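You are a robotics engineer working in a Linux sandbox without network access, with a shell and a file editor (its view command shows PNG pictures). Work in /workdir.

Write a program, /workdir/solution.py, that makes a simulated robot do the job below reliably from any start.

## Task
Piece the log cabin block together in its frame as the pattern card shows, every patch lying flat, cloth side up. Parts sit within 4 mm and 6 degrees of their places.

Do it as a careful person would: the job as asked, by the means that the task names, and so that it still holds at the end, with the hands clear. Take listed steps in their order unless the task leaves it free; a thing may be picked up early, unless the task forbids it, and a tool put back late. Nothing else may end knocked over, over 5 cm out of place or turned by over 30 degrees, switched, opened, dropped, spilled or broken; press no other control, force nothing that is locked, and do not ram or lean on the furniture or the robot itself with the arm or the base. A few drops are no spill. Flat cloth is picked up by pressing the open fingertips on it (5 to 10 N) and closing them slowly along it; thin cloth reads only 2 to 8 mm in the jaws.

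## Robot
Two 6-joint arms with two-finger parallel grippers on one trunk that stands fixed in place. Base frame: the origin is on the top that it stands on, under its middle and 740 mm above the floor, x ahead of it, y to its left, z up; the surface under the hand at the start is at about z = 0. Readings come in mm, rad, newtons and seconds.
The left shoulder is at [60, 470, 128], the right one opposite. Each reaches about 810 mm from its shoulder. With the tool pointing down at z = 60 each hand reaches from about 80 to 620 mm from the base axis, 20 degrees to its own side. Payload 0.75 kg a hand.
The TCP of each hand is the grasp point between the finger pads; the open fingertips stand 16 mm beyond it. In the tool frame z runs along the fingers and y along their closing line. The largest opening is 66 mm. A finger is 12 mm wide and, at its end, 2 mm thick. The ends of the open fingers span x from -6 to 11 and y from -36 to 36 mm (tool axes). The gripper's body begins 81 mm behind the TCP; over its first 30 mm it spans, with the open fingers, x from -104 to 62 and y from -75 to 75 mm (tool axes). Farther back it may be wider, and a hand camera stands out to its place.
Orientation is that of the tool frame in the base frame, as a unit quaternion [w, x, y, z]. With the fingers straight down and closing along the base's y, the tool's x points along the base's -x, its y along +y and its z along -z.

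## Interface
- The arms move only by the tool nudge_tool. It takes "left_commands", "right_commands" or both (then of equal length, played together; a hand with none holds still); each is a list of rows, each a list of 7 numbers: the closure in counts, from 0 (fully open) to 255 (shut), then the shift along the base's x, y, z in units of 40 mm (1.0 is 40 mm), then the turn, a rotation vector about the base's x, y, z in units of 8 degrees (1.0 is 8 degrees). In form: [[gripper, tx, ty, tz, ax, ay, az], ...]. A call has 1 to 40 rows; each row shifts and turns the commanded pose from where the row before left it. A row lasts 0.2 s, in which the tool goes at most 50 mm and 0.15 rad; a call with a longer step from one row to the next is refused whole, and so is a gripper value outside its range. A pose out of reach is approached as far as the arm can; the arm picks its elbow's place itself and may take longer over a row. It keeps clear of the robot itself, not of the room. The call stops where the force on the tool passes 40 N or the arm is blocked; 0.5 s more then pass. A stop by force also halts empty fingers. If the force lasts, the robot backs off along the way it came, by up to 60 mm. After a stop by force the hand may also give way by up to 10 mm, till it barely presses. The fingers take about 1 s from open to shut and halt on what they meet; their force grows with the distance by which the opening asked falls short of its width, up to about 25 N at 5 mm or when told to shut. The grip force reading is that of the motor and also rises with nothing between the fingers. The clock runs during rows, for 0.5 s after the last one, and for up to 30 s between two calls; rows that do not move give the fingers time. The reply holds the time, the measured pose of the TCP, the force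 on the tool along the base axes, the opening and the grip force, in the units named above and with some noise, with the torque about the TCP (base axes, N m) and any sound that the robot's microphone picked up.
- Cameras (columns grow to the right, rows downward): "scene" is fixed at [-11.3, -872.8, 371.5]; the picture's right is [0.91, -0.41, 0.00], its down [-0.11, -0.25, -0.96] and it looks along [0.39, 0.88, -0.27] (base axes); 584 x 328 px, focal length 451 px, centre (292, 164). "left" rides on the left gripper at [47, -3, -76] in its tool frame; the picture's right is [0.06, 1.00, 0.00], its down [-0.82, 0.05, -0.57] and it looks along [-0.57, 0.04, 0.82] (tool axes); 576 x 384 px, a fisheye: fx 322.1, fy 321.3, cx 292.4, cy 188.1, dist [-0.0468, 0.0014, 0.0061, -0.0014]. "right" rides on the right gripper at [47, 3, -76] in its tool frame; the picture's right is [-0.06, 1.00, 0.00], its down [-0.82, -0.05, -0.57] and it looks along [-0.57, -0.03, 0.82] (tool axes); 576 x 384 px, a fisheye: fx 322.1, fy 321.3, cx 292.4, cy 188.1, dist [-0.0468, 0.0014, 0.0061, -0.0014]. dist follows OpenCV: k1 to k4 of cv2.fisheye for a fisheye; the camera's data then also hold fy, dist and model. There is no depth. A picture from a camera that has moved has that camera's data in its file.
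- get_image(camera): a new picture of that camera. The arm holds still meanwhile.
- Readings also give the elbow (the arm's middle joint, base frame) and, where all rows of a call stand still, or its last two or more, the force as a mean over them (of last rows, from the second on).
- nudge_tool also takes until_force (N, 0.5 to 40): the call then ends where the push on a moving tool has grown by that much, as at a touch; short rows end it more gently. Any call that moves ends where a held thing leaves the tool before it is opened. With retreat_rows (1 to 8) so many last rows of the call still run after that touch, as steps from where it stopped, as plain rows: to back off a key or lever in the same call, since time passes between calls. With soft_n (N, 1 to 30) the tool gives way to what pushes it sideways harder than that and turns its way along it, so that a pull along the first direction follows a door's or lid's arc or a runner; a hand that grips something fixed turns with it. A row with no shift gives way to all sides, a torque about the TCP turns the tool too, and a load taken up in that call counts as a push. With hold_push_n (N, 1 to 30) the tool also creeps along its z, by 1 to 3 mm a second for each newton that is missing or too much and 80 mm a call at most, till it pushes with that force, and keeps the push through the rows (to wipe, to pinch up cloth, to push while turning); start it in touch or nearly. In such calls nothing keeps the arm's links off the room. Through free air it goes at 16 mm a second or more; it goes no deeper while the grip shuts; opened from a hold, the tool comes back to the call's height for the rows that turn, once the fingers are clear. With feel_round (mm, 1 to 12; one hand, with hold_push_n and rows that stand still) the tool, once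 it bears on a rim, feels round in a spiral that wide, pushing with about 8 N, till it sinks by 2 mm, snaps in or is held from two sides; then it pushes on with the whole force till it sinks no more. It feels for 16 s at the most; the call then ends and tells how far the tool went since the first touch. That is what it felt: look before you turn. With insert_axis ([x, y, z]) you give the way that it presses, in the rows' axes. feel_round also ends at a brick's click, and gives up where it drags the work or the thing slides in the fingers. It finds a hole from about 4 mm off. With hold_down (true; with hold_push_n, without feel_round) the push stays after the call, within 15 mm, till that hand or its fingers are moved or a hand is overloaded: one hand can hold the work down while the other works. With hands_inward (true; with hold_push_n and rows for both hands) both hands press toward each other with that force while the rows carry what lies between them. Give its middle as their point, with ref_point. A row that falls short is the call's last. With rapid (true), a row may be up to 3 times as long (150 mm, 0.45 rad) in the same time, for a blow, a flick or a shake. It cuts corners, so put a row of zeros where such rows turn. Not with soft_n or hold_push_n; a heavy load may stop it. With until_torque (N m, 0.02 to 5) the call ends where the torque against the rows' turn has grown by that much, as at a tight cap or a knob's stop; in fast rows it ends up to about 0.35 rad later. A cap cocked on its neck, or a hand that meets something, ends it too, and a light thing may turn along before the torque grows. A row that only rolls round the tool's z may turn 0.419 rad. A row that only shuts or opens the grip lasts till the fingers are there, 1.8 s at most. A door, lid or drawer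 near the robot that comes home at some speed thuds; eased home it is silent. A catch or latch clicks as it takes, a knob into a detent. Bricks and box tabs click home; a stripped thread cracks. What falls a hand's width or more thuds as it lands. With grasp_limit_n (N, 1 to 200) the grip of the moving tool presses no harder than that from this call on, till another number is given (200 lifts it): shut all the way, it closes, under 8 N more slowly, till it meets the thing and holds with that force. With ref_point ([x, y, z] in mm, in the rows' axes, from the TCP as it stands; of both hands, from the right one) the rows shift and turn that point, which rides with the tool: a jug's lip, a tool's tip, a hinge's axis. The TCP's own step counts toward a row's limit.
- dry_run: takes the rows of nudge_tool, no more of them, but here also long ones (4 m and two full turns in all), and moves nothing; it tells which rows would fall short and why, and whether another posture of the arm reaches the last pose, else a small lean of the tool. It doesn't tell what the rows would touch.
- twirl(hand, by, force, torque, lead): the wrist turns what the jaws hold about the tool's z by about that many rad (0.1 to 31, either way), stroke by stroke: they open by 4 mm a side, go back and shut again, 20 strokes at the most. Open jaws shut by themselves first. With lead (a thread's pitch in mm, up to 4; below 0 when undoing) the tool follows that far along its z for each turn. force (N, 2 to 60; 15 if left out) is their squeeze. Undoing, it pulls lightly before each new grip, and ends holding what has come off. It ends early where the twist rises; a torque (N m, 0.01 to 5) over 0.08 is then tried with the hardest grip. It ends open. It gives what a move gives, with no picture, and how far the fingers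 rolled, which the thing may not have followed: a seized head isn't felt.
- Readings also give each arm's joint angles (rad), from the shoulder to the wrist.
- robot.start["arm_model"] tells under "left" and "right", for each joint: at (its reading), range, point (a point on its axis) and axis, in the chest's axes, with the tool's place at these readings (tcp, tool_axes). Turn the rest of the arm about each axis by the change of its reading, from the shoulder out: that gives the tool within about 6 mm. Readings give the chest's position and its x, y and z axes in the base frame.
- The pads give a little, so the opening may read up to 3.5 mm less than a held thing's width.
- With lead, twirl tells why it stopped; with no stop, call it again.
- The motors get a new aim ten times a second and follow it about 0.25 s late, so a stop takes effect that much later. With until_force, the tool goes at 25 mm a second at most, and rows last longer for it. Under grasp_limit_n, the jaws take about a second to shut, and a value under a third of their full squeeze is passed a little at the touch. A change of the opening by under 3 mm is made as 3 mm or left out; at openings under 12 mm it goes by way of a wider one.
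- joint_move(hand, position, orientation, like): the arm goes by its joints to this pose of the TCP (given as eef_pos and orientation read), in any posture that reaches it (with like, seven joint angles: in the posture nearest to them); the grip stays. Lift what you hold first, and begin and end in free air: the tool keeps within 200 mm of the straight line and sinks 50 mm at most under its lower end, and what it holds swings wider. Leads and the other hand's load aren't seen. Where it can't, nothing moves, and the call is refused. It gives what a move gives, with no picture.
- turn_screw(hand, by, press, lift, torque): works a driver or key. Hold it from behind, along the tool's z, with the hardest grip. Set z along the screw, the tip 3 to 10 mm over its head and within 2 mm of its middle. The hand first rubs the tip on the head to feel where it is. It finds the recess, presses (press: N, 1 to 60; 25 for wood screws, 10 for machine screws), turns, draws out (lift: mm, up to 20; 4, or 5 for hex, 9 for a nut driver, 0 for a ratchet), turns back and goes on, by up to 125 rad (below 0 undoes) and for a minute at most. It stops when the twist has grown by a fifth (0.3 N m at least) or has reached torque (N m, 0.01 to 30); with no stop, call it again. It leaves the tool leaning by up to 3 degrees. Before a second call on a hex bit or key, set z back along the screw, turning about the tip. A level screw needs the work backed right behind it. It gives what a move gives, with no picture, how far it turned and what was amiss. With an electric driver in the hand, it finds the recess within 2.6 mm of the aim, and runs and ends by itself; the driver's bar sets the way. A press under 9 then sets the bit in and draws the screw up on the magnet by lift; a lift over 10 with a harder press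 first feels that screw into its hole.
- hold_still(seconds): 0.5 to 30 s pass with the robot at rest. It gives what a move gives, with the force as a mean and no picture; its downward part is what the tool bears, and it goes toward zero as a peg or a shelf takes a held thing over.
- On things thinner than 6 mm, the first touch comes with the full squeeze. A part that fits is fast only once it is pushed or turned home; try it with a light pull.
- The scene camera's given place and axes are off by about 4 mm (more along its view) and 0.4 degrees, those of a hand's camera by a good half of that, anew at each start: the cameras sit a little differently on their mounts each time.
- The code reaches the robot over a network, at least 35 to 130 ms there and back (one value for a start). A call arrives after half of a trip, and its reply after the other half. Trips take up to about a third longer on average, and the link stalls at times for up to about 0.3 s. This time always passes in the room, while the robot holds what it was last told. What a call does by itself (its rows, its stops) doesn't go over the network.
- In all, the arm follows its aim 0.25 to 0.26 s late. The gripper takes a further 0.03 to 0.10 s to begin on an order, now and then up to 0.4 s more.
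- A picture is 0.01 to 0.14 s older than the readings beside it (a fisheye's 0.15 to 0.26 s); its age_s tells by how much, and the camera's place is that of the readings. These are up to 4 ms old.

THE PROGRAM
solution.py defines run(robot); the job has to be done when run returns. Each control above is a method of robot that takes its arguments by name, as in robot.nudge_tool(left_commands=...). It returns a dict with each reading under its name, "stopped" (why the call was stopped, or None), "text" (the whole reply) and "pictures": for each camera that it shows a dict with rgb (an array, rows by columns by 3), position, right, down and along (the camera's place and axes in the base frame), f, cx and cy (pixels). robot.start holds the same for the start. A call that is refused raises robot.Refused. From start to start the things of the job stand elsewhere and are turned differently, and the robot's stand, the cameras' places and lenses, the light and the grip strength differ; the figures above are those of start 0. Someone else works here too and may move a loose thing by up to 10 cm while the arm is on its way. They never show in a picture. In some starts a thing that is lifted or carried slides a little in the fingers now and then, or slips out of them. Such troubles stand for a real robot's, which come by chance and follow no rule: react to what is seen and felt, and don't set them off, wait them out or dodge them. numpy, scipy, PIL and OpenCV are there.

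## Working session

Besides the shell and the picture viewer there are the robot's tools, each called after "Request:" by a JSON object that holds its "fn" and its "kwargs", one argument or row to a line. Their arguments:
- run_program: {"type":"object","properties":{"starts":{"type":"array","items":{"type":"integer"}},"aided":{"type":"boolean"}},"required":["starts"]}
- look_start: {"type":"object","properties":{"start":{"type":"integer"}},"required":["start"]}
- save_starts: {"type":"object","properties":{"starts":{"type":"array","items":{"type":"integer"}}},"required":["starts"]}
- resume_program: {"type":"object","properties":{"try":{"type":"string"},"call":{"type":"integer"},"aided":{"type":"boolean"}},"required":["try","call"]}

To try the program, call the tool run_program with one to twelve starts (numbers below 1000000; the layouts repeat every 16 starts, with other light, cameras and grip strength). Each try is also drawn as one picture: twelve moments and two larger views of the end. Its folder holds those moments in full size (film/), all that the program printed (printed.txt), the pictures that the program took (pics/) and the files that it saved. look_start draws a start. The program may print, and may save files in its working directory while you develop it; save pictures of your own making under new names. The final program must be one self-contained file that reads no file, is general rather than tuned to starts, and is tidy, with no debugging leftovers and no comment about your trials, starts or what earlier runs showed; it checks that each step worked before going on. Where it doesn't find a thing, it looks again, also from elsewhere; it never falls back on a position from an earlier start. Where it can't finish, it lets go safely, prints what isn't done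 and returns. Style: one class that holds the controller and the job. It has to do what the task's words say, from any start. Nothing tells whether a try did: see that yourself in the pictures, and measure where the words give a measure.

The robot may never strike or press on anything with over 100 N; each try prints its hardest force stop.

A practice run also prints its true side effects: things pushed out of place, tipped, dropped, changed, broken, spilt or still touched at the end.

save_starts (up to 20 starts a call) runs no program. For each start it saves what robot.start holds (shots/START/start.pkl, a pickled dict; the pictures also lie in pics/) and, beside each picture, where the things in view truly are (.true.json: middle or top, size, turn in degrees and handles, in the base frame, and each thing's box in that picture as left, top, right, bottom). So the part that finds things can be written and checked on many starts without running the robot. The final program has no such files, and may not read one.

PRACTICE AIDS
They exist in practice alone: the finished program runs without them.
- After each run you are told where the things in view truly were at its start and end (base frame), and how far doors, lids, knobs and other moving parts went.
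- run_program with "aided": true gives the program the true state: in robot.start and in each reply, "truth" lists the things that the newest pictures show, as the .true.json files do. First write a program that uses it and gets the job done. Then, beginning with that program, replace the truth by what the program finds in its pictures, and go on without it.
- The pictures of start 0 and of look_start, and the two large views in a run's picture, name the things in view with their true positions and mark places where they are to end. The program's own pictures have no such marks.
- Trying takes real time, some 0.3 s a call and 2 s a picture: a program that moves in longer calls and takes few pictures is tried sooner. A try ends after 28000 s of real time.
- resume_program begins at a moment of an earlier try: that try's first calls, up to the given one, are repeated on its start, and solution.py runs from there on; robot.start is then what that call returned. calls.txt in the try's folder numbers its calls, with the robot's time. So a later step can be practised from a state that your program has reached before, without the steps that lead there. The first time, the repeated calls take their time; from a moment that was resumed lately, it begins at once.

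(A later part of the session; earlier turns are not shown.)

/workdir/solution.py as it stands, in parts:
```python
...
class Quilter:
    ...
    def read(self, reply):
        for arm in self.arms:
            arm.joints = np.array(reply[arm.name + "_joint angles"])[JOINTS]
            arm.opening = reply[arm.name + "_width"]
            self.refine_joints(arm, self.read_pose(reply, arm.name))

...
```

```bash
cd /workdir; cat src/d_find.py
```

```text
    # ----------------------------------------------------------------- finding

    def overhead(self, view, height):
        """The picture laid out on a level plane: its places, their colours and which are in sight."""
        camera = self.camera(view)
        grid = GRAIN * (np.indices((SPAN, SPAN))[::-1].transpose(1, 2, 0) - (SPAN - 1) / 2)
        places = np.dstack([camera[0][:2] + grid, np.full((SPAN, SPAN), height)])
        pixels = project(view.lens, camera, places)
        seen = sample(view.hidden, pixels, borderValue=1) == 0
        seen &= np.linalg.norm(grid, axis=-1) < min(1.4 * (camera[0][2] - height), GRAIN * SPAN / 2)
        return places, sample(cv2.GaussianBlur(view.image, (0, 0), 0.7), pixels), seen

    def sight_frame(self, view):
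        """How well a square of dark bars stands out in a picture, and its pose."""
        places, colours, seen = self.overhead(view, THICK)
        beside, middle = round((OUTER - INNER) / GRAIN) + 3, round((OUTER + INNER) / 2 / GRAIN)
        sightings = []
        for yaw in np.radians(range(-45, 45, 3)):
            light, score = turned(log_colour(colours).mean(-1), yaw), 0
            for across in np.eye(2, dtype=int):
                ridge = np.minimum(moved_by(light, *beside * across), moved_by(light, *-beside * across)) - light
                ridge = np.clip(ridge / 0.4, 0, 1) * turned(seen, yaw)
                bars = np.sqrt(np.abs(cv2.blur(ridge, tuple(np.where(across, 3, 2 * middle).tolist()))))
                score = score + (moved_by(bars, *middle * across) + moved_by(bars, *-middle * across)) / 4
            place = turned(places, yaw).reshape(-1, 3)[score.argmax()]
            sightings.append((score.max(), (place * [1.0, 1, 0], about_z(yaw))))
        return min(sightings, key=lambda sighting: -sighting[0])

    def on_bracket(self, places):
        near, far = np.sort(np.abs(carry(invert(self.frame.pose), places)[:, :2])).T
        return (near > BRACKET[0]) & (far > OUTER) & (far < BRACKET[1])

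    def taken(self, view, places, colours):
        """From 0 to 1: how surely these places show a known thing, or have no room for a patch."""
        origin, boxes = self.camera(view)[0], self.boxes()
        first, _, distance = cast(origin, places - origin, boxes)
        due = np.array([box.colour for box in boxes])[first] * view.table
        standing = np.array([box.body is not None and box.colour is not FLOOR_COLOUR for box in boxes])[first]
        foot = np.min([np.hypot(*(places - arm.shoulder)[:, :2].T) for arm in self.arms], axis=0) < FOOT
        no_room = (distance < 1 + 12 / (origin[2] - places[:, 2])) | foot | (np.abs(places[:, 1]) > TABLE_REACH)
        return np.max([no_room, 0.5 * standing * (1 - unlikeness(colours, due)), 0.3 * self.on_bracket(places)], axis=0)

    def sight_patches(self, view, patches, height):
        """For each patch, how unlike its top the likeliest place at this height is, and the pose."""
        places, colours, seen = self.overhead(view, height - BEVEL[2])
        seen = cv2.erode(seen.astype(np.uint8), cv2.getStructuringElement(cv2.MORPH_ELLIPSE, (11, 11))) > 0
        inner = cv2.blur(colours, (6, 6))[seen]
        wrong = np.zeros((len(patches), SPAN, SPAN), np.float32)
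        if seen.any():
            wrong[:, seen] = 2 * np.maximum([unlikeness(inner, patch.colour * view.table) for patch in patches],
                                            self.taken(view, places[seen], inner))
        best = [(np.inf, None)] * len(patches)
        for yaw in np.radians(range(0, 180, 4)):
            image, visible, steps = turned(colours, yaw), turned(seen, yaw) > 0.99, []
            for band, across in (((9, 1), (0, 1)), ((1, 7), (1, 0))):
                mean = log_colour(cv2.blur(image, band))
                step = moved_by(mean, *across) - moved_by(mean, *np.negative(across))
                steps.append(np.sqrt(np.einsum("ijc,ijc->ij", step, step)))
            for i, patch in enumerate(patches):
                due = float(np.clip(0.5 * np.linalg.norm(np.log(patch.colour)), 0.06, 0.12))
                side, end = (cv2.exp(step / -due) for step in steps)
                cells = turned(wrong[i], yaw) + 0.6 * (moved_by(side, 0, 5) + moved_by(side, 0, -5))
                cells[~visible] = 1.5
                middles = range(5 - 5 * patch.cells, 5 * patch.cells, 10)
                cost = sum(moved_by(cells, middle) for middle in middles) / patch.cells
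                for middle, outward in ((middles[0], -5), (middles[-1], 5)):
                    cost += moved_by(np.where(visible, 0.5 * moved_by(end, outward), 0.4), middle)
                if cost.min() < best[i][0]:
                    x, y, _ = turned(places, yaw).reshape(-1, 3)[cost.argmin()]
                    best[i] = cost.min(), lying(patch, x, y, yaw, height - 2 * patch.half[2])
        return best

    def sight_card(self, view, feet):
        """Among cards standing at these places (x, y, yaw), the one most like a log cabin block."""
        camera, image = self.camera(view), cv2.blur(view.image, (7, 7))
        across = np.add.outer(range(-3, 4), (-0.33, 0.33)).ravel()
        cells = np.array(list(itertools.product(across, across, (0,))))
        points = cells * DRAWING_CELL + np.r_[DRAWING_AT, 0]
        cards = [compose((np.array([x, y, 0]), about_z(yaw) @ about_y(-CARD_SLOPE)), (CARD_HALF * [1, 0, 0], np.eye(3)))
                 for x, y, yaw in feet]
        pixels = project(view.lens, camera, np.array([carry(card, points) for card in cards]))
        hidden = sample(view.hidden, pixels, borderValue=1) > 0
        costs = np.array([np.where(hidden, 0.6, sample(unlikeness(image, patch.colour * view.table), pixels))
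                          for patch in self.patches])
        best = SimpleNamespace(cost=np.inf)
        for quarter, sense in itertools.product(range(4), (-1, 1)):
            slots = log_cabin(quarter, sense)
            covers = [(np.abs((cells * PITCH - [x, y, 0]) @ about_z(yaw)) < patch.half).all(1)
                      for (x, y, yaw), patch in zip(slots, self.patches)]
            fits = costs @ np.array(covers, np.float32).T
            twins = [np.flatnonzero([patch.cells == length for patch in self.patches]) for length in range(1, 8)]
            choices = [np.array([fits[order, :, twin].sum(0) for order in (twin, twin[::-1])]) for twin in twins]
            total = sum(choice.min(0) for choice in choices) / len(cells)
            i = total.argmin()
            if total[i] < best.cost:
                order = np.concatenate([twin[::1 - 2 * choice[:, i].argmin()] for twin, choice in zip(twins, choices)])
                best = SimpleNamespace(cost=total[i], foot=feet[i], card=cards[i], hidden=hidden[i].mean(),
                                       slots=[slots[k] for k in order])
        return best

    def calibrate(self, arm):
        """Find the frame, and learn the arm's errors from views all round it."""
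        side, has_tips, known = np.sign(arm.shoulder[1]), False, self.frame.pose
        middle = np.array([350.0, 0, 0]) if known is None else known[0]
        for heading, (x, y) in itertools.product((-1.0, 0.7), ((0, 0), (0, 140), (0, -140), (-130, 0))):
            view = self.snap(self.face([arm], middle + [x, y, 0], 380, side * heading, 0.3))
            has_tips = has_tips or self.find_fingertips(view)
            score, pose = self.sight_frame(view)
            if has_tips and score > 0.6:
                if known is None:
                    self.put(self.frame, pose, (40, 40, 0.1, 0.001, 0.001, 0.2))
                fit = self.match(view, pose)
                if self.confirms(fit, self.frame):
                    break
                self.frame.pose = known
        else:
            raise Trouble(f"the {arm.name} camera does not find the frame")
        self.keep(fit)
        for heading, slant in ((0.7, 0.3), (-2.6, 0.4), (2.1, 0.0)):
            fit = self.match(self.snap(self.face([arm], self.frame.pose[0], 300, side * heading, slant)))
            if self.confirms(fit, self.frame):
                self.keep(fit)
        return view.table

    def read_card(self, arm, table):
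        """Find the pattern card behind the frame, and read each patch's slot from its drawing."""
        def best_card(point, feet):
            view = self.snap(self.face([arm], point, 430, 0, 0.9))
            view.table = table
            foot = self.sight_card(view, feet).foot
            near = itertools.product(range(-12, 13, 3), range(-12, 13, 3), np.radians(range(-6, 7, 2)))
            return self.sight_card(view, foot + np.array(list(near)))

        for ahead, aside in itertools.product((300, 220), (0, 150, -150)):
            x, y, _ = self.frame.pose[0] + [ahead, aside, 0]
            feet = list(itertools.product(np.arange(x - 220, x + 60, 12), np.arange(y - 220, y + 220, 12),
                                          np.radians(range(-24, 25, 8))))
            best = best_card(np.array([x, y + DRAWING_AT[1], 100]), feet)
            if best.cost < 0.55 and best.hidden > 0.03:
                best = best_card(carry(best.card, np.r_[DRAWING_AT, 0]), feet)
            if best.cost < 0.35 and best.hidden < 0.2:
                self.card = best.card
                for patch, slot in zip(self.patches, best.slots):
                    patch.slot = slot
                return
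        raise Trouble("the pattern card is not found")

    @staticmethod
    def freedom(patch):
        """How a patch that has fallen or been pushed may be off, in its own axes."""
        return np.array([3, 3, 4, 0.2, 5 / patch.half[0], min(0.15, 3 / patch.half[0])])

    def scan(self, patches, point, distance, heading, limit):
        """Look at a point; take up the patches that show plainly, and note the others' likely places."""
        missing = [patch for patch in reversed(patches) if patch.pose is None]
        if not missing:
            return
        view = self.snap(self.face(self.arms, point, distance, heading))
        bases = (0,) if all(patch.last is None for patch in missing) else (0, FLOOR, 17, FLOOR + THICK)
        sightings = zip(*(self.sight_patches(view, missing, base + THICK) for base in bases))
        for patch, options in zip(missing, sightings):
            cost, pose = min(options, key=lambda option: option[0])
            if cost < 1.55:
                patch.hints.append((cost, pose))
            if cost < limit and self.heights(pose[0][None], patch)[0] < pose[0][2] + 3:
                patch.unsure = patch.last is not None
                self.put(patch, pose, self.freedom(patch) if patch.unsure else 3 * RESTING)
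        fit = self.match(view)
        mistaken = [patch for patch in missing if patch.pose is not None and not self.confirms(fit, patch)]
        for patch in mistaken:
            patch.pose = None
        self.keep(self.match(view) if mistaken else fit)

    def find(self, patches):
        """Search where patches were last and then the whole table, and look closer at what is like one."""
        lasts = [patch.last[:2] for patch in patches if patch.last is not None]
        for heading, places in itertools.product((None, 0.0, 2.1, -2.1), (lasts, STATIONS)):
            for x, y in places:
                self.scan(patches, np.array([x, y, THICK]), 380 if places is STATIONS else 300, heading, 0.3)
            for patch in reversed(patches):
                hints, patch.hints = sorted(patch.hints, key=lambda hint: hint[0]), []
                for _, (position, axes) in hints[:3]:
                    along = yaw_of(axes) + np.pi * (axes[0, 0] < 0) + (heading or 0)
                    self.scan([patch], position, 200 + patch.half[0], along, 1.0)
                patch.hints = []
            if all(patch.pose is not None for patch in patches):
                return
        raise Trouble("not found: " + ", ".join(patch.name for patch in patches if patch.pose is None))

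    def flat_pose(self, patch):
        """The patch's pose if it lies flat on what is under its middle, else None."""
        position, axes = patch.pose
        flat = lying(patch, *position[:2], yaw_of(axes), self.heights(position[None], patch)[0])
        ends = corners(patch.half)
        return flat if np.abs(carry(patch.pose, ends) - carry(flat, ends))[:, 2].max() < 4 else None

    @staticmethod
    def rim_of(patch):
        """Points round a patch's top, with a margin."""
        rim = np.array(list(itertools.product(np.linspace(-1, 1, 5), (-1, 1), (1,))))
        return carry(patch.pose, rim * (patch.half + [6, 6, 0]))

    def measure(self, patch):
        """Look at a patch from where the hand is and from other sides, to learn how it lies."""
        self.loosen(patch, self.freedom(patch))
        self.look(self.active)
        heading, found = heading_of(self.tool(self.active)), 0
        for step in (2.3, -2.3, 0):
            arm = self.face(self.arms, self.rim_of(patch), 150 + 1.3 * patch.half[0], heading + step, 0.45)
            if self.confirms(self.look(arm), patch):
                flat, found = self.flat_pose(patch), found + 1
                if flat is not None:
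                    rows = np.arange(len(self.doubt))[patch.index][2:5]
                    gain = self.doubt[:, rows] @ np.linalg.inv(self.doubt[np.ix_(rows, rows)]
                                                               + np.diag(RESTING[2:5] ** 2))
                    self.keep(SimpleNamespace(change=gain @ twist_to(patch.pose, flat)[2:5],
                                              doubt=self.doubt - gain @ self.doubt[rows]))
                if flat is not None or found == 2:
                    patch.unsure = False
                    return
        self.lose(patch, "is not where it should be")
```

```bash
cd /workdir; cat src/e_job.py
```

```text
    # ---------------------------------------------------------------- planning

    def heights(self, points, without):
        """The height of whatever lies at these places, one patch left out."""
        above = np.r_[points[:, :2].mean(0), 1e5]
        directions = np.c_[points[:, :2], np.full(len(points), THICK)] - above
        directions /= np.linalg.norm(directions, axis=1, keepdims=True)
        boxes = [box for box in self.boxes() if box.body is not without]
        heights = above[2] + directions[:, 2] * cast(above, directions, boxes)[2]
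        return heights + BEVEL[2] * (heights > FLOOR + 2)

    def finger_room(self, pose, opening, patch):
        """How far the hand, from shut on a patch to this opening, keeps above everything else."""
        section = [(y, TIP[2]) for y in np.linspace(patch.half[1] + 0.5, opening / 2 + 3, 6)]
        section += [(opening / 2 + 3 + up / 2, TIP[2] - up) for up in (8, 16, 32)]
        points = [(x, y, z) for x in (-5, 0, 4, 8, 13) for y, z in section]
        points += [(x, y, z) for x in range(-104, 65, 21) for y, z in ((opening / 2 + 32, -56), (80, -81))]
        points = carry(pose, np.vstack([points, np.multiply(points, (1, -1, 1))]))
        return (points[:, 2] - self.heights(points, patch)).min()

    @staticmethod
    def holds(patch):
        """Ways to hold a patch: their cost, the opening and the tool's pose in the patch's axes."""
        alongs = [along for along in (0, -12, 12, -24, 24) if abs(along) < patch.half[0] - 12]
        grips = ((0, 19, GRIP_DEPTH), (1.5, 8, GRIP_DEPTH), (4, 8, GRIP_DEPTH - 3))
        for lean, along, (cost, play, depth) in itertools.product(np.radians(range(-25, 26, 5)), alongs, grips):
            axes = tool_axes(0, lean)
            tip = np.array([along, 0, patch.half[2] - depth + 2 * abs(np.sin(lean))])
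            yield SimpleNamespace(cost=cost + (lean / 0.26) ** 2 + (along / 15) ** 2,
                                  opening=2 * patch.half[1] + play, pose=(tip - axes @ TIP, axes))

    def effort(self, arm, patch, pose, hold, opening=None):
        """The strain of holding a patch so at a pose; with an opening, the fingers need room for it."""
        tool = compose(pose, hold.pose)
        strain = self.strain(arm, tool, 6)
        return np.inf if strain < np.inf and opening and self.finger_room(tool, opening, patch) < 1 else strain

    def stance(self, arm, patch, pose, hold, taking):
        """The least effort among a patch's look-alike turns at a pose, and that turn."""
        spins = np.arange(0, 2 * np.pi - 0.1, np.pi / 2 if patch.half[0] == patch.half[1] else np.pi)
        return min((self.effort(arm, patch, spun(pose, spin), hold, taking and hold.opening), spin) for spin in spins)

    def cheapest(self, arm, patch, start, goals):
        """For each goal, the arm's cheapest way to move the patch there from the start."""
        takes = [(hold, *self.stance(arm, patch, start, hold, start is patch.pose)) for hold in self.holds(patch)]
        takes.sort(key=lambda take: take[0].cost + take[1])
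        for goal in goals:
            best = SimpleNamespace(cost=np.inf)
            for hold, strain, spin in takes:
                if hold.cost + strain >= best.cost or np.linalg.norm(goal[0] - arm.shoulder) > 700:
                    break
                end_strain, end_spin = self.stance(arm, patch, goal, hold, False)
                if hold.cost + strain + end_strain < best.cost:
                    best = SimpleNamespace(cost=hold.cost + strain + end_strain, arm=arm, hold=hold, spin=spin,
                                           goal=spun(goal, end_spin), finish=self.lay)
            yield best

    def surroundings(self, patch, pose):
        """The heights under a patch at this pose and round it, as far as the fingers need room."""
        reach = patch.half[:2] + [9, 17]
        points = carry(pose, np.array(list(itertools.product(
            np.linspace(-reach[0], reach[0], 4 + 2 * patch.cells), np.linspace(-reach[1], reach[1], 5), (0,)))))
        return np.maximum(self.heights(points, patch), FLOOR * self.on_bracket(points))

    def free_spots(self, patch, xs, ys, yaws):
        """The poses among these at which the patch can be put down, on the table or the frame's floor."""
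        for x, y, yaw in itertools.product(xs, ys, np.radians(yaws)):
            pose = lying(patch, x, y, yaw)
            heights = self.surroundings(patch, pose)
            if np.ptp(heights) < 1 and heights.max() < FLOOR + 1:
                yield raised(pose, heights.mean())

    def shared_spots(self, patch):
        """Free spots between the two arms."""
        xs = self.frame.pose[0][0] + np.arange(-200, 161, 20)
        return list(self.free_spots(patch, xs, range(-140, 141, 20), (0, 60, 90, 120)))

    def slot_pose(self, patch):
        return compose(self.frame.pose, lying(patch, *patch.slot, FLOOR))

    def plan(self, patch):
        """A patch's next move: to its slot, or first to where the other arm can take it; or None."""
        slot = self.slot_pose(patch)
        moves = [next(self.cheapest(arm, patch, patch.pose, [slot])) for arm in self.arms]
        if min(move.cost for move in moves) > 3:
            spots = self.shared_spots(patch)
            onward = np.min([[move.cost for move in self.cheapest(arm, patch, slot, spots)]
                             for arm in self.arms], axis=0)
            for arm in self.arms:
                for move, rest in zip(self.cheapest(arm, patch, patch.pose, spots), onward):
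                    move.cost, move.finish = move.cost + rest + 3, self.set_down
                    moves.append(move)
        best = min(moves, key=lambda move: move.cost)
        return best if best.cost < np.inf else None

    @staticmethod
    def drawn_back(tilted, distance):
        return tilted[0] + distance * tilted[1][:, 2] * [1, 1, 0] / np.sin(ROLL), tilted[1]

    def plan_roll(self, patch):
        """The move that stands a patch on an edge, its side at +y turning to the top; or None."""
        tilt = turn([ROLL, 0, 0])
        edge = (np.array([0, 0, np.abs(tilt[2]) @ patch.half - patch.half[2]]), tilt)
        best = SimpleNamespace(cost=np.inf)
        for arm in self.arms:
            ys = arm.shoulder[1] * np.linspace(0.4, 1.2, 7)
            goals = [compose(spot, edge) for spot in self.free_spots(patch, range(250, 501, 50), ys, range(0, 360, 30))]
            for spin in (0, np.pi):
                take, hold = min(((hold.cost + self.effort(arm, patch, spun(patch.pose, spin), hold, hold.opening), hold)
                                  for hold in self.holds(patch)), key=lambda take: take[0])
                for goal in goals:
                    cost = take + np.linalg.norm(goal[0] - patch.pose[0]) / 300
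                    if cost < best.cost:
                        cost += max(self.effort(arm, patch, spun(pose, spin), hold, 2 * patch.half[1] + 2)
                                    for pose in (goal, self.drawn_back(goal, 24)))
                    if cost < best.cost:
                        best = SimpleNamespace(cost=cost, arm=arm, hold=hold, spin=spin, goal=spun(goal, spin),
                                               finish=self.roll_over)
        return best if best.cost < np.inf else None

    def in_frame(self, pose):
        return compose(invert(self.frame.pose), pose)

    @staticmethod
    def outward(patch):
        """The step by which a patch is to lie outside its slot, to leave room in the middle."""
        place, half = np.array(patch.slot[:2]), np.abs(about_z(patch.slot[2]) @ patch.half)[:2]
        rounds = np.round(np.abs(place) / PITCH).astype(int)
        return np.sign(place) * np.take(OUTWARD, rounds) * (half < PITCH / 2)

    def way_in(self, patch, axes):
        """Where a patch goes down between its neighbours, and where it is then to lie."""
        place = np.array(patch.slot[:2])
        half = np.abs(about_z(patch.slot[2]) @ patch.half)[:2]
        low, high = half - INNER, INNER - half
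        for other in self.patches:
            if other is not patch and other.pose is not None:
                points = carry(self.in_frame(other.pose), corners(other.half))[:, :2]
                first, last = points.min(0), points.max(0)
                for axis, across in ((0, 1), (1, 0)):
                    if max(first[across] - place[across], place[across] - last[across]) < half[across] - 6:
                        if first[axis] + last[axis] < 2 * place[axis]:
                            low[axis] = max(low[axis], last[axis] + half[axis])
                        else:
                            high[axis] = min(high[axis], first[axis] - half[axis])
        home = place + self.outward(patch)
        yaw = np.pi / 2 * round((yaw_of(axes) - yaw_of(self.frame.pose[1])) / (np.pi / 2))
        poses = []
        for gap, stray in ((4.0, 4.0), (0.5, 2.2)):
            gap = np.minimum(gap, (high - low) / 2)
            x, y = np.clip(np.clip(home, low + gap, high - gap), place - stray, place + stray)
            poses.append(compose(self.frame.pose, lying(patch, x, y, yaw, FLOOR)))
        return poses

    def misplacement(self, patch):
        """How far a patch is shifted (in the frame's axes) and turned from its slot."""
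        position, axes = self.in_frame(patch.pose)
        period = np.pi / 2 if patch.cells == 1 else np.pi
        return position[:2] - patch.slot[:2], abs(wrap(yaw_of(axes) - patch.slot[2], period))

    def seated(self, patch):
        """Whether a patch is known to lie flat in its slot."""
        if patch.pose is None or patch.unsure or patch.holder or patch.up != "cloth":
            return False
        (shift, angle), flat = self.misplacement(patch), self.flat_pose(patch)
        return flat is not None and flat[0][2] < THICK + 1 and np.hypot(*shift) < 3.3 and angle < np.radians(4.5)

    def leaves_room(self, patch):
        """Whether a seated patch lies far enough out for those that are still to come inside it."""
        (shift, angle), outward = self.misplacement(patch), self.outward(patch)
        wanted = np.hypot(*outward)
        lack = wanted - shift @ outward / wanted + angle * patch.half[0] if wanted else 0
        return lack < 1.7 or patch.cells == 1 or patch.tries > 3 or any(
            self.seated(other) for other in self.patches if other.cells < patch.cells)

    # ---------------------------------------------------------------- handling

    def pick(self, patch, move):
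        """Look at a patch closely, bring the fingers down round it and take it."""
        arm = move.arm

        def grip_pose(above):
            return compose(spun(patch.pose, move.spin), raised(move.hold.pose, above))

        def check(doubt):
            self.loosen(patch, doubt * RESTING)
            fit = self.match(self.snap(arm))
            if not self.confirms(fit, patch):
                self.lose(patch, "is not where it was")
            self.keep(fit)

        self.face([arm], patch.pose[0], 160 + patch.half[0], heading_of(grip_pose(0)), 0.5)
        check(2.0)
        arm.grip = self.closure(move.hold.opening)
        self.travel(arm, self.within_reach(arm, grip_pose(GRIP_DEPTH + 20)))
        check(0.7)
        margin = min(3, move.hold.opening / 2 - patch.half[1] - 2)
        self.settle(arm, grip_pose(GRIP_DEPTH + 6), 0.7 * margin, 3, tries=3)
        patch.unsure = True
        if not (self.settle(arm, grip_pose(0), 1.5, 0.7, tries=4) or self.settle(arm, grip_pose(0), 3, 1.8, tries=0)):
            raise Trouble(f"the fingers do not get down round the {patch.name} patch")
        self.set_opening(arm, 0)
        opening = arm.opening
        if abs(opening - 2 * patch.half[1] + 1.5) > 4:
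            self.set_opening(arm, max(opening + 6, move.hold.opening))
            self.lose(patch, f"measures {opening} mm between the fingers")
        position, axes = compose(invert(self.tool(arm)), spun(patch.pose, move.spin))
        position[1] = 0
        self.put(patch, (position, about_y(np.arctan2(-axes[2, 0], axes[0, 0]))), (1, 0.6, 0.5, 0.02, 0.02, 0.015))
        patch.holder, arm.load = arm, patch

    def watch(self, patch, doubt):
        """Measure how a patch sits in the fingers; it may have slid."""
        view = self.snap(patch.holder)
        for wider in (doubt, 4, 9):
            self.loosen(patch, wider * HELD)
            fit = self.match(view)
            if self.confirms(fit, patch):
                return self.keep(fit)
        raise Trouble(f"the {patch.name} patch is not seen in the fingers")

    @staticmethod
    def holding(patch, pose, lift):
        """The tool's pose that has the held patch so high over a pose."""
        return compose(raised(pose, lift), invert(patch.pose))

    def bring_over(self, patch, pose):
        lift = CARRY_HEIGHT - carry(pose, corners(patch.half))[:, 2].min()
        self.travel(patch.holder, self.within_reach(patch.holder, self.holding(patch, pose, lift)))

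    def let_go(self, patch):
        """Open the fingers a little and draw them up."""
        arm, (position, axes) = patch.holder, self.pose_of(patch)
        patch.holder = arm.load = None
        self.put(patch, lying(patch, *position[:2], yaw_of(axes), self.heights(position[None], patch)[0]), RESTING)
        self.set_opening(arm, 2 * patch.half[1] + 7)
        self.glide(arm, raised(self.tool(arm), 14))
        arm.grip = 0
        self.rise(arm)

    def set_down(self, patch, pose):
        """Put the held patch down at a free spot."""
        self.bring_over(patch, pose)
        self.settle(patch.holder, self.holding(patch, pose, 12), 3, 3, tries=2)
        self.settle(patch.holder, self.holding(patch, pose, 1.5), 3, 1.5, tries=2)
        self.let_go(patch)

    def roll_over(self, patch, pose):
        """Stand the held patch on its edge; as the hand draws back, the upper finger pushes it over."""
        arm = patch.holder
        self.bring_over(patch, pose)
        self.watch(patch, 2.0)
        self.settle(arm, self.holding(patch, pose, 8), 3, 2, tries=3)
        self.settle(arm, self.holding(patch, pose, 0), 3, 0.8, tries=3)
        steps = [self.holding(patch, self.drawn_back(pose, distance), 0) for distance in (11, 24)]
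        patch.last, patch.pose, patch.holder, arm.load = self.drawn_back(pose, 10)[0], None, None, None
        self.set_opening(arm, 2 * patch.half[1] + 5)
        for step in steps:
            self.glide(arm, step, learn=False)
        self.rise(arm)

    def lay(self, patch, goal):
        """Let the held patch into its slot: a long one with one end first, up to the wall there."""
        arm, slide = patch.holder, 2.5 * (patch.cells > 2)
        entry, rest = self.way_in(patch, goal[1])

        def tipped(end, along, lift, rise=0.0):
            pivot, axes = patch.half * [end, 0, -1], about_y(end * rise / (2 * patch.half[0]))
            return self.holding(patch, compose(entry, (pivot - axes @ pivot + [end * along, 0, 0], axes)), lift)

        end = min((1, -1), key=lambda end: self.strain(arm, tipped(end, 0, 0, THICK), 0))
        self.bring_over(patch, entry)
        for doubt, margin in ((2.0, 1.5), (0.8, 0.7)):
            self.watch(patch, doubt)
            entry, rest = self.way_in(patch, goal[1])
            self.settle(arm, tipped(end, -slide, THICK + 4), margin, 2, tries=5)
        lift = max(1.2, 1.5 - self.finger_room(self.holding(patch, rest, 0), WIDTH + 7, patch))
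        if slide:
            for along, rise in ((-slide, THICK + 3 - lift), (slide, THICK + 3 - lift), (slide, 0)):
                self.glide(arm, tipped(end, along, lift, rise), learn=False)
        else:
            self.settle(arm, tipped(end, 0, lift), 2.5, 2, tries=2)
        self.settle(arm, self.holding(patch, rest, lift), 0.7, 1.2, tries=4)
        self.let_go(patch)
        for other in self.patches:
            if self.seated(other):
                self.loosen(other, 0.5 * RESTING / [1, 1, 5, 1, 1, other.cells])

    def drag(self, patch, point, shift):
        """Press the shut fingertips on a point of a patch's top and draw it along."""
        def pressing(axes, step):
            return point + step - axes @ TIP, axes

        options = [(self.strain(arm, pressing(axes, 0), 6) + (lean / 0.26) ** 2 + (arm is not self.active)
                    + 0.2 * abs(wrap(yaw - heading_of(self.tool(arm)), 2 * np.pi)), arm, axes)
                   for arm in self.arms for yaw in np.radians(range(0, 360, 30))
                   for lean in np.radians(range(-20, 21, 10)) for axes in [tool_axes(yaw, lean)]]
        cost, arm, axes = min(options, key=lambda option: option[0])
        if cost == np.inf:
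            raise Trouble(f"no hand reaches the {patch.name} patch")
        self.take_turn(arm)
        self.travel(arm, self.within_reach(arm, pressing(axes, [0, 0, 35])))
        self.look(arm)
        self.set_opening(arm, 0)
        self.settle(arm, pressing(axes, [0, 0, 5]), 1.5, 1.5, tries=3)
        patch.unsure = True
        start = self.tool(arm)[0]
        for step in ([0, 0, -4], np.r_[shift * (1 + 1 / np.hypot(*shift)), -4]):
            self.glide(arm, pressing(axes, step), learn=False)
        patch.pose = shifted(patch.pose, np.r_[(self.tool(arm)[0] - start)[:2], 0, 0, 0, 0])
        self.glide(arm, raised(self.tool(arm), 12), learn=False)
        arm.grip = 0
        self.rise(arm)

    def ease_in(self, patch):
        """Draw a patch that lies a little off, or is caught on an edge, into its slot."""
        points = np.outer((0, -0.7, 0.7), [patch.half[0] - 13, 0, 0]) + [0, 0, THICK / 2]
        tops = carry(patch.pose, points)
        shifts = (carry(self.way_in(patch, patch.pose[1])[1], points) - tops)[:, :2]
        if self.flat_pose(patch) is None:
            downhill = patch.pose[1][:2, 2]
            return self.drag(patch, tops[0], shifts[0] + 2.5 * downhill / np.hypot(*downhill))
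        worst = np.argmax(np.hypot(*shifts.T) + [1, 0, 0])
        self.drag(patch, tops[worst], shifts[worst])

    def ease_out(self, patch):
        """Draw a patch that the fingers cannot get round toward free room."""
        shifts = [about_z(angle)[:2, 0] * 18 for angle in np.radians(range(0, 360, 30))]
        shift = min(shifts, key=lambda shift: self.surroundings(
            patch, shifted(patch.pose, np.r_[shift, 0, 0, 0, 0])).sum())
        self.drag(patch, carry(patch.pose, patch.half * [0, 0, 1]), shift)
```

```bash
cd /workdir; cat src/f_main.py; cat src/x_dev1.py src/x_run2.py src/x_run3.py
```

```text
    # ----------------------------------------------------------------- the job

    def free_hands(self):
        """After a trouble: put down what is still held, and lift the fingers clear."""
        for arm in self.arms:
            patch = arm.load
            if patch:
                hold = SimpleNamespace(pose=invert(patch.pose))
                spots = [(*self.stance(arm, patch, spot, hold, False), spot) for spot in self.shared_spots(patch)]
                strain, spin, spot = min(spots, key=lambda option: option[0], default=(np.inf, 0, None))
                if strain == np.inf:
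                    position, axes = self.pose_of(patch)
                    spot = lying(patch, *position[:2], yaw_of(axes), self.surroundings(patch, (position, axes)).max())
                self.set_down(patch, spun(spot, spin))
            self.rise(arm)

    def advance(self, patch):
        """Take the next step that brings a patch nearer to lying in its slot."""
        if patch.pose is None:
            self.find([patch])
        elif not patch.unsure:
            shift, angle = self.misplacement(patch)
            near = np.hypot(*shift) < 10 and angle < 0.2 and patch.pose[0][2] < FLOOR + THICK + 5
            move = None if near and (self.flat_pose(patch) or patch.tries % 2) else self.plan(patch)
            if move is None:
                (self.ease_in if near else self.ease_out)(patch)
            else:
                self.pick(patch, move)
                move.finish(patch, move.goal)
        if patch.unsure:
            self.measure(patch)

    def sew(self):
        """Work on the outermost patch that is not in place, till none is left."""
        while True:
            todo = [patch for patch in reversed(self.patches)
                    if patch.tries < 16 and not (self.seated(patch) and self.leaves_room(patch))]
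            if not todo:
                return
            todo[0].tries += 1
            with reported():
                self.free_hands()
                self.advance(todo[0])

    def inspect(self):
        """Look the block over from two sides; a patch that shows in neither view is in doubt."""
        laid, fits = [patch for patch in self.patches if self.seated(patch)], []
        for patch in laid:
            self.loosen(patch, RESTING)
        for heading in (0.8, -0.8):
            fits.append(self.look(self.face(self.arms, self.frame.pose[0] + [0, 0, THICK], 300, heading, 0.3)))
        for patch in laid:
            patch.unsure = not any(self.confirms(fit, patch) for fit in fits)
        return all(self.seated(patch) for patch in laid)

    def run(self):
        left, right = self.arms
        with reported():
            self.read_card(left, self.calibrate(left))
            self.calibrate(right)
            with reported():
                self.find(self.patches)
            for _ in range(3):
                self.sew()
                if self.inspect():
                    break
        for step in (self.free_hands, self.free_hands, lambda: self.park(left), lambda: self.park(right)):
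            with reported():
                step()
        undone = [patch.name for patch in self.patches if not self.seated(patch)]
        print("Not in place: " + ", ".join(undone) if undone else "The block is pieced together.")


# ---- development harness
import pickle, copy, traceback, builtins
np.set_printoptions(suppress=True, linewidth=200, precision=2)
ORDER = "red cream yellow green teal pink white blue purple orange beige brown black".split()
LOG = open('say.txt', 'w')


def print(*a):
    builtins.print(*a)
    builtins.print('PRINT', *a, file=LOG, flush=True)


class Spy:
    def __init__(self, robot):
        self.r, self.start, self.truth, self.t, self.n = robot, robot.start, {}, 0, 0
        self.note(robot.start)

    def note(self, reply):
        if 'truth' in reply:
            self.truth.update({t['name'].split()[0]: t for t in reply['truth']})
        self.t = reply.get('t', self.t)
        if reply.get('stopped'):
            builtins.print('STOP', reply['stopped'], file=LOG)
        self.reply = reply if 'left_contact_force' in reply else getattr(self, 'reply', None)
        return reply

    def __getattr__(self, name):
        if name == 'reply':
            raise AttributeError
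        def call(**kw):
            self.n += 1
            return self.note(getattr(self.r, name)(**kw))
        return call


def sup(fit):
    return ' '.join(k[:3] + ':' + ''.join('-' if s is None else str(min(9, int(s * 10))) for s in v) for k, v in sorted(fit.support.items()))


class Dev(Quilter):
    def __init__(self, robot):
        super().__init__(Spy(robot))
        self.record = []

    def say(self, *a):
        builtins.print('[%.0f #%d]' % (self.robot.t, self.robot.n), *a, file=LOG, flush=True)

    def snap(self, arm):
        view = super().snap(arm)
        state = copy.deepcopy({k: v for k, v in self.__dict__.items() if k in ('arms', 'frame', 'patches', 'doubt', 'card', 'active')}, {id(x): None for a in self.arms for x in (a.lens, a.blind)})
        picture = dict(view.lens); picture['rgb'] = cv2.imencode('.png', picture['rgb'])[1]
        self.record.append(dict(n=self.robot.n, arm=arm.name, picture=picture, state=state, truth=dict(self.robot.truth)))
        return view

    def match(self, view, frame_seen=None):
        fit = super().match(view, frame_seen)
        d = twist_to(self.camera(view), camera_pose(view.arm, view.joints, view.arm.errors + fit.change[view.arm.index]))
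        self.say('match', view.arm.name[0], 'dcam', d[:3].round(1), (d[3:] * 1e3).round(0), sup(fit))
        return fit

    def keep(self, fit):
        super().keep(fit)
        self.record[-1]['after'] = dict(errors=[a.errors.copy() for a in self.arms], poses={b.name: b.pose for b in [self.frame, *self.patches]})
        return fit

    def compare(self, what, patch):
        t = self.robot.truth.get(patch.name)
        if patch.pose is None:
            return self.say(what, patch.name, 'unknown', t)
        pose = self.pose_of(patch)
        n = pose[1][:, 2]
        text = 'est %s yaw %.1f tilt %.1f' % (pose[0].round(1), np.degrees(yaw_of(pose[1])), np.degrees(np.arccos(n[2])))
        if patch.holder:
            text += ' held %s' % patch.pose[0].round(1)
        elif patch.slot is not None and np.hypot(*self.misplacement(patch)[0]) < 30:
            text += ' off %s' % self.misplacement(patch)[0].round(1)
        if t:
            text += ' | true %s %s tilt %s err %s' % (t['centre'], t['yaw'], t['tilt'], (pose[0] - t['centre']).round(1))
        self.say(what, patch.name, text)

    def watch(self, patch, doubt):
        super().watch(patch, doubt)
        self.compare('WATCH', patch)

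    def measure(self, patch):
        try:
            super().measure(patch)
        finally:
            self.compare('MEASURED', patch)

    def find(self, patches):
        super().find(patches)
        for p in patches:
            self.compare('FOUND', p)

    def sight_patches(self, view, patches, height):
        best = super().sight_patches(view, patches, height)
        self.say('  sight', height, ' '.join('%s %.2f%s' % (p.name[:3], c, pose[0][:2].round()) for p, (c, pose) in zip(patches, best) if c < 1.55))
        return best

    def sight_card(self, view, feet):
        b = super().sight_card(view, feet)
        self.say('  card %.2f hidden %.2f' % (b.cost, b.hidden), np.round(b.foot, 2), all(np.allclose(s, dict(zip(ORDER, log_cabin(3, 1)))[p.name]) for s, p in zip(b.slots, self.patches)))
        return b

    def plan(self, patch):
        t = time.process_time()
        move = super().plan(patch)
        if move:
            self.say('====', patch.name, move.arm.name, 'cost %.1f' % move.cost, move.finish.__name__, 'lean %.0f' % np.degrees(np.arcsin(move.hold.pose[1][0, 2])), move.hold.pose[0], move.hold.opening, move.goal[0].round(), '%.1fs' % (time.process_time() - t))
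        else:
            self.say('====', patch.name, 'no plan')
        return move

    def drag(self, patch, point, shift):
        self.say('DRAG', patch.name, point, shift)
        super().drag(patch, point, shift)

    def settle(self, arm, pose, level=0.6, height=1.2, tries=6, learn=True):
        self.trace = []
        try:
            ok = super().settle(arm, pose, level, height, tries, learn)
            self.say('  settle', ok, ' '.join(self.trace))
        finally:
            self.trace = None
        return ok

    trace = None

    def glide(self, arm, pose, learn=True):
        super().glide(arm, pose, learn)
        d = twist_to(pose, self.tool(arm))
        if self.trace is not None:
            self.trace.append('(%.1f %.1f %.1f|%.0f)' % (*d[:3], 1e3 * d[5]))
        elif not learn:
            self.say('  glide', d[:3].round(1), (1e3 * d[3:]).round(), self.robot.reply.get(arm.name + '_contact_force'))

    def travel(self, arm, goal):
        super().travel(arm, goal)
        d = twist_to(tool_pose(arm, goal, arm.errors), self.tool(arm))
        self.say('  travel', arm.name[0], self.tool(arm)[0].round(0), 'err', d[:3].round(1), (d[3:] * 1e3).round(0))

    def save(self):
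        pickle.dump(self.record, open('log.pkl', 'wb'))
        for p in self.patches:
            self.compare('END', p)


def run(robot):
    q = Dev(robot)
    try:
        q.run()
    except Exception:
        print(traceback.format_exc())
    finally:
        q.save()


def run(robot):
    q = Dev(robot)
    try:
        left, right = q.arms
        q.read_card(left, q.calibrate(left))
        q.calibrate(right)
        q.find(q.patches)
        P = {p.name: p for p in q.patches}
        names = [['beige', 'red', 'black', 'white'], ['cream', 'brown', 'yellow', 'teal'], ['beige', 'cream', 'blue', 'pink']][int(abs(q.robot.truth['red']['centre'][0])) % 3]
        for name in names:
          with reported():
            p = P[name]
            for up in ('side', 'wood', 'side', 'cloth'):
                t = time.process_time()
                move = q.plan_roll(p)
                q.say('====', name, 'to', up, move and (move.arm.name, move.cost, move.goal[0].round(), np.degrees(yaw_of(move.goal[1])).round()), time.process_time() - t)
                q.pick(p, move)
                q.roll_over(p, move.goal)
                last = p.last
                for h in (None, 2.1):
                    q.look(q.face(q.arms, np.r_[last[:2], THICK], 300, h))
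                t = q.robot.truth[name]
                q.say('ROLLED', name, up, t, last.round(1))
                up = {0: 'cloth', 1: 'side', 2: 'wood'}[round(t['tilt'] / 90)]
                vars(p).update(shape(p, up))
                off = np.array(q.robot.truth['block']['centre'][:2]) - q.frame.pose[0][:2]
                yaw = yaw_of(spun(move.goal, -move.spin)[1])
                q.put(p, lying(p, *(np.array(t['centre'][:2]) - off), yaw), q.freedom(p))
                p.unsure = True
                q.measure(p)
                if up == 'side':
                    for s in (1, -1):
                        q.look(q.face(q.arms, q.rim_of(p), 170, yaw + s * np.pi / 2, 0.8))
                        q.compare('SIDE', p)
    except Exception:
        print(traceback.format_exc())
    finally:
        q.save()
```

```bash
cd /workdir/src; cat build.sh; ./build.sh x_dev1.py x_run2.py; cd ..; python3 -c "import ast;ast.parse(open('solution.py').read())"; ls dev; cat dev/rp.py dev/rq.py dev/ed.py
```

```text
#!/bin/sh
cd /workdir/src; cat a_head.py b_arm.py c_see.py d_find.py e_job.py f_main.py "$@" > ../solution.py
c2.py
cams0.pkl
cams1.pkl
cams5.pkl
cams9.pkl
camsb0.pkl
camsb1.pkl
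camsb5.pkl
camsb9.pkl
common.py
e1.py
e2.py
e3.py
e4.py
ed.py
eng.py
fake.py
kin.py
log.pkl
mont.py
rp.py
rq.py
say.txt
sweep.sh
t1.py
t10.py
t11.py
t12.py
t13.py
t14.py
t15.py
t16.py
t17.py
t18.py
t19.py
t2.pkl
t2.py
t20.py
t3.py
t4.py
t5.py
t6.py
t7.py
t8.py
t9.py
u1.py
u2.py
u3.py
u4.py
u5.py
v0.py
"""replay recorded pictures against the current source"""
import sys,pickle,copy,types,numpy as np,cv2,glob,functools
from mont import mont
def source(extra=()):
    import os
    parts=['a_head','b_arm','c_see','d_find','e_job','f_main','x_dev1']+list(extra)
    m=types.ModuleType('S'); src=''.join(open(f'/workdir/src/{p}.py').read() for p in parts); open('/tmp/S.py','w').write(src); exec(compile(src,'/tmp/S.py','exec'),m.__dict__); m.time=types.SimpleNamespace(sleep=lambda t:None,process_time=lambda:0); return m
S=source()
@functools.lru_cache(2)
def load(run):
    if '_' not in run: run='%03d_start%s'%(int(run.split('.')[0]),run.split('.')[1])
    return pickle.load(open(f'/workdir/runs/{run}/log.pkl','rb'))
def entry(run,n): return [e for e in load(run) if e['n']>=n][0]
class One:
    def __init__(s,e): s.e=e
    def get_image(s,camera):
        p=dict(s.e['picture']); p['rgb']=cv2.imdecode(p['rgb'],1); return {'pictures':{camera:p}}
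def restore(e,after=False):
    q=S.Quilter.__new__(S.Quilter); q.__dict__.update(copy.deepcopy(e['state'])); q.robot=One(e)
    for p in q.patches:
        p.cloth=np.array(S.CLOTHS[p.name][1]); vars(p).update(S.shape(p,getattr(p,'up','cloth')))
    for a in q.arms: a.lens=dict(e['picture'],rgb=np.zeros((384,576,3))); a.blind=None
    q.P={p.name:p for p in q.patches}
    arm=[a for a in q.arms if a.name==e['arm']][0]
    if after and 'after' in e:
        for a,x in zip(q.arms,e['after']['errors']): a.errors=x.copy()
        for b in [q.frame,*q.patches]: b.pose=e['after']['poses'][b.name]
    return q,q.snap(arm)
def draw(q,view,fit,scale=1,gamma=0.8):
    im=(255*(view.lens['rgb'][...,::-1]/255)**gamma).astype(np.uint8); im=cv2.resize(im,None,fx=scale,fy=scale,interpolation=cv2.INTER_CUBIC)
    if hasattr(fit,'outline'):
        o=fit.outline; u=o.pixels[:,2]+o.normals*fit.moved[:,None]
        for p,t,s in zip(u,fit.trust,fit.seen):
            if s: cv2.circle(im,tuple(((p+.5)*scale-.5).round().astype(int).tolist()),1,(0,255,0) if t>0.5 else (0,0,255),-1)
    return im
from rp import *
ims=[]; sc=float(sys.argv[1])
for a in sys.argv[2:]:
    run,ns=a.split(':')
    for n in map(int,ns.split(',')):
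        e=entry(run,n); q,v=restore(e)
        for p in q.patches:
            if p.holder: q.loosen(p,2*S.HELD)
        fit=q.match(v); im=draw(q,v,fit,sc); cv2.putText(im,f'{run} {n}',(5,im.shape[0]-8),0,0.6,(0,255,255),1); ims.append(im)
        print(run,n,S.sup(fit))
cv2.imwrite('/workdir/pics/a.png',mont(ims,2 if sc>1.2 else 3))
def sub(fn, pairs):
    fn='/workdir/src/'+fn; s=open(fn).read()
    for a,b in pairs:
        assert s.count(a)==1,(fn,a,s.count(a))
        s=s.replace(a,b)
    open(fn,'w').write(s)
def between(fn, a, b, new):
    fn='/workdir/src/'+fn; s=open(fn).read()
    assert s.count(a)==1,(fn,a,s.count(a))
    i=s.index(a); j=s.index(b,i+1) if b else len(s)
    open(fn,'w').write(s[:i]+new+s[j:])
```

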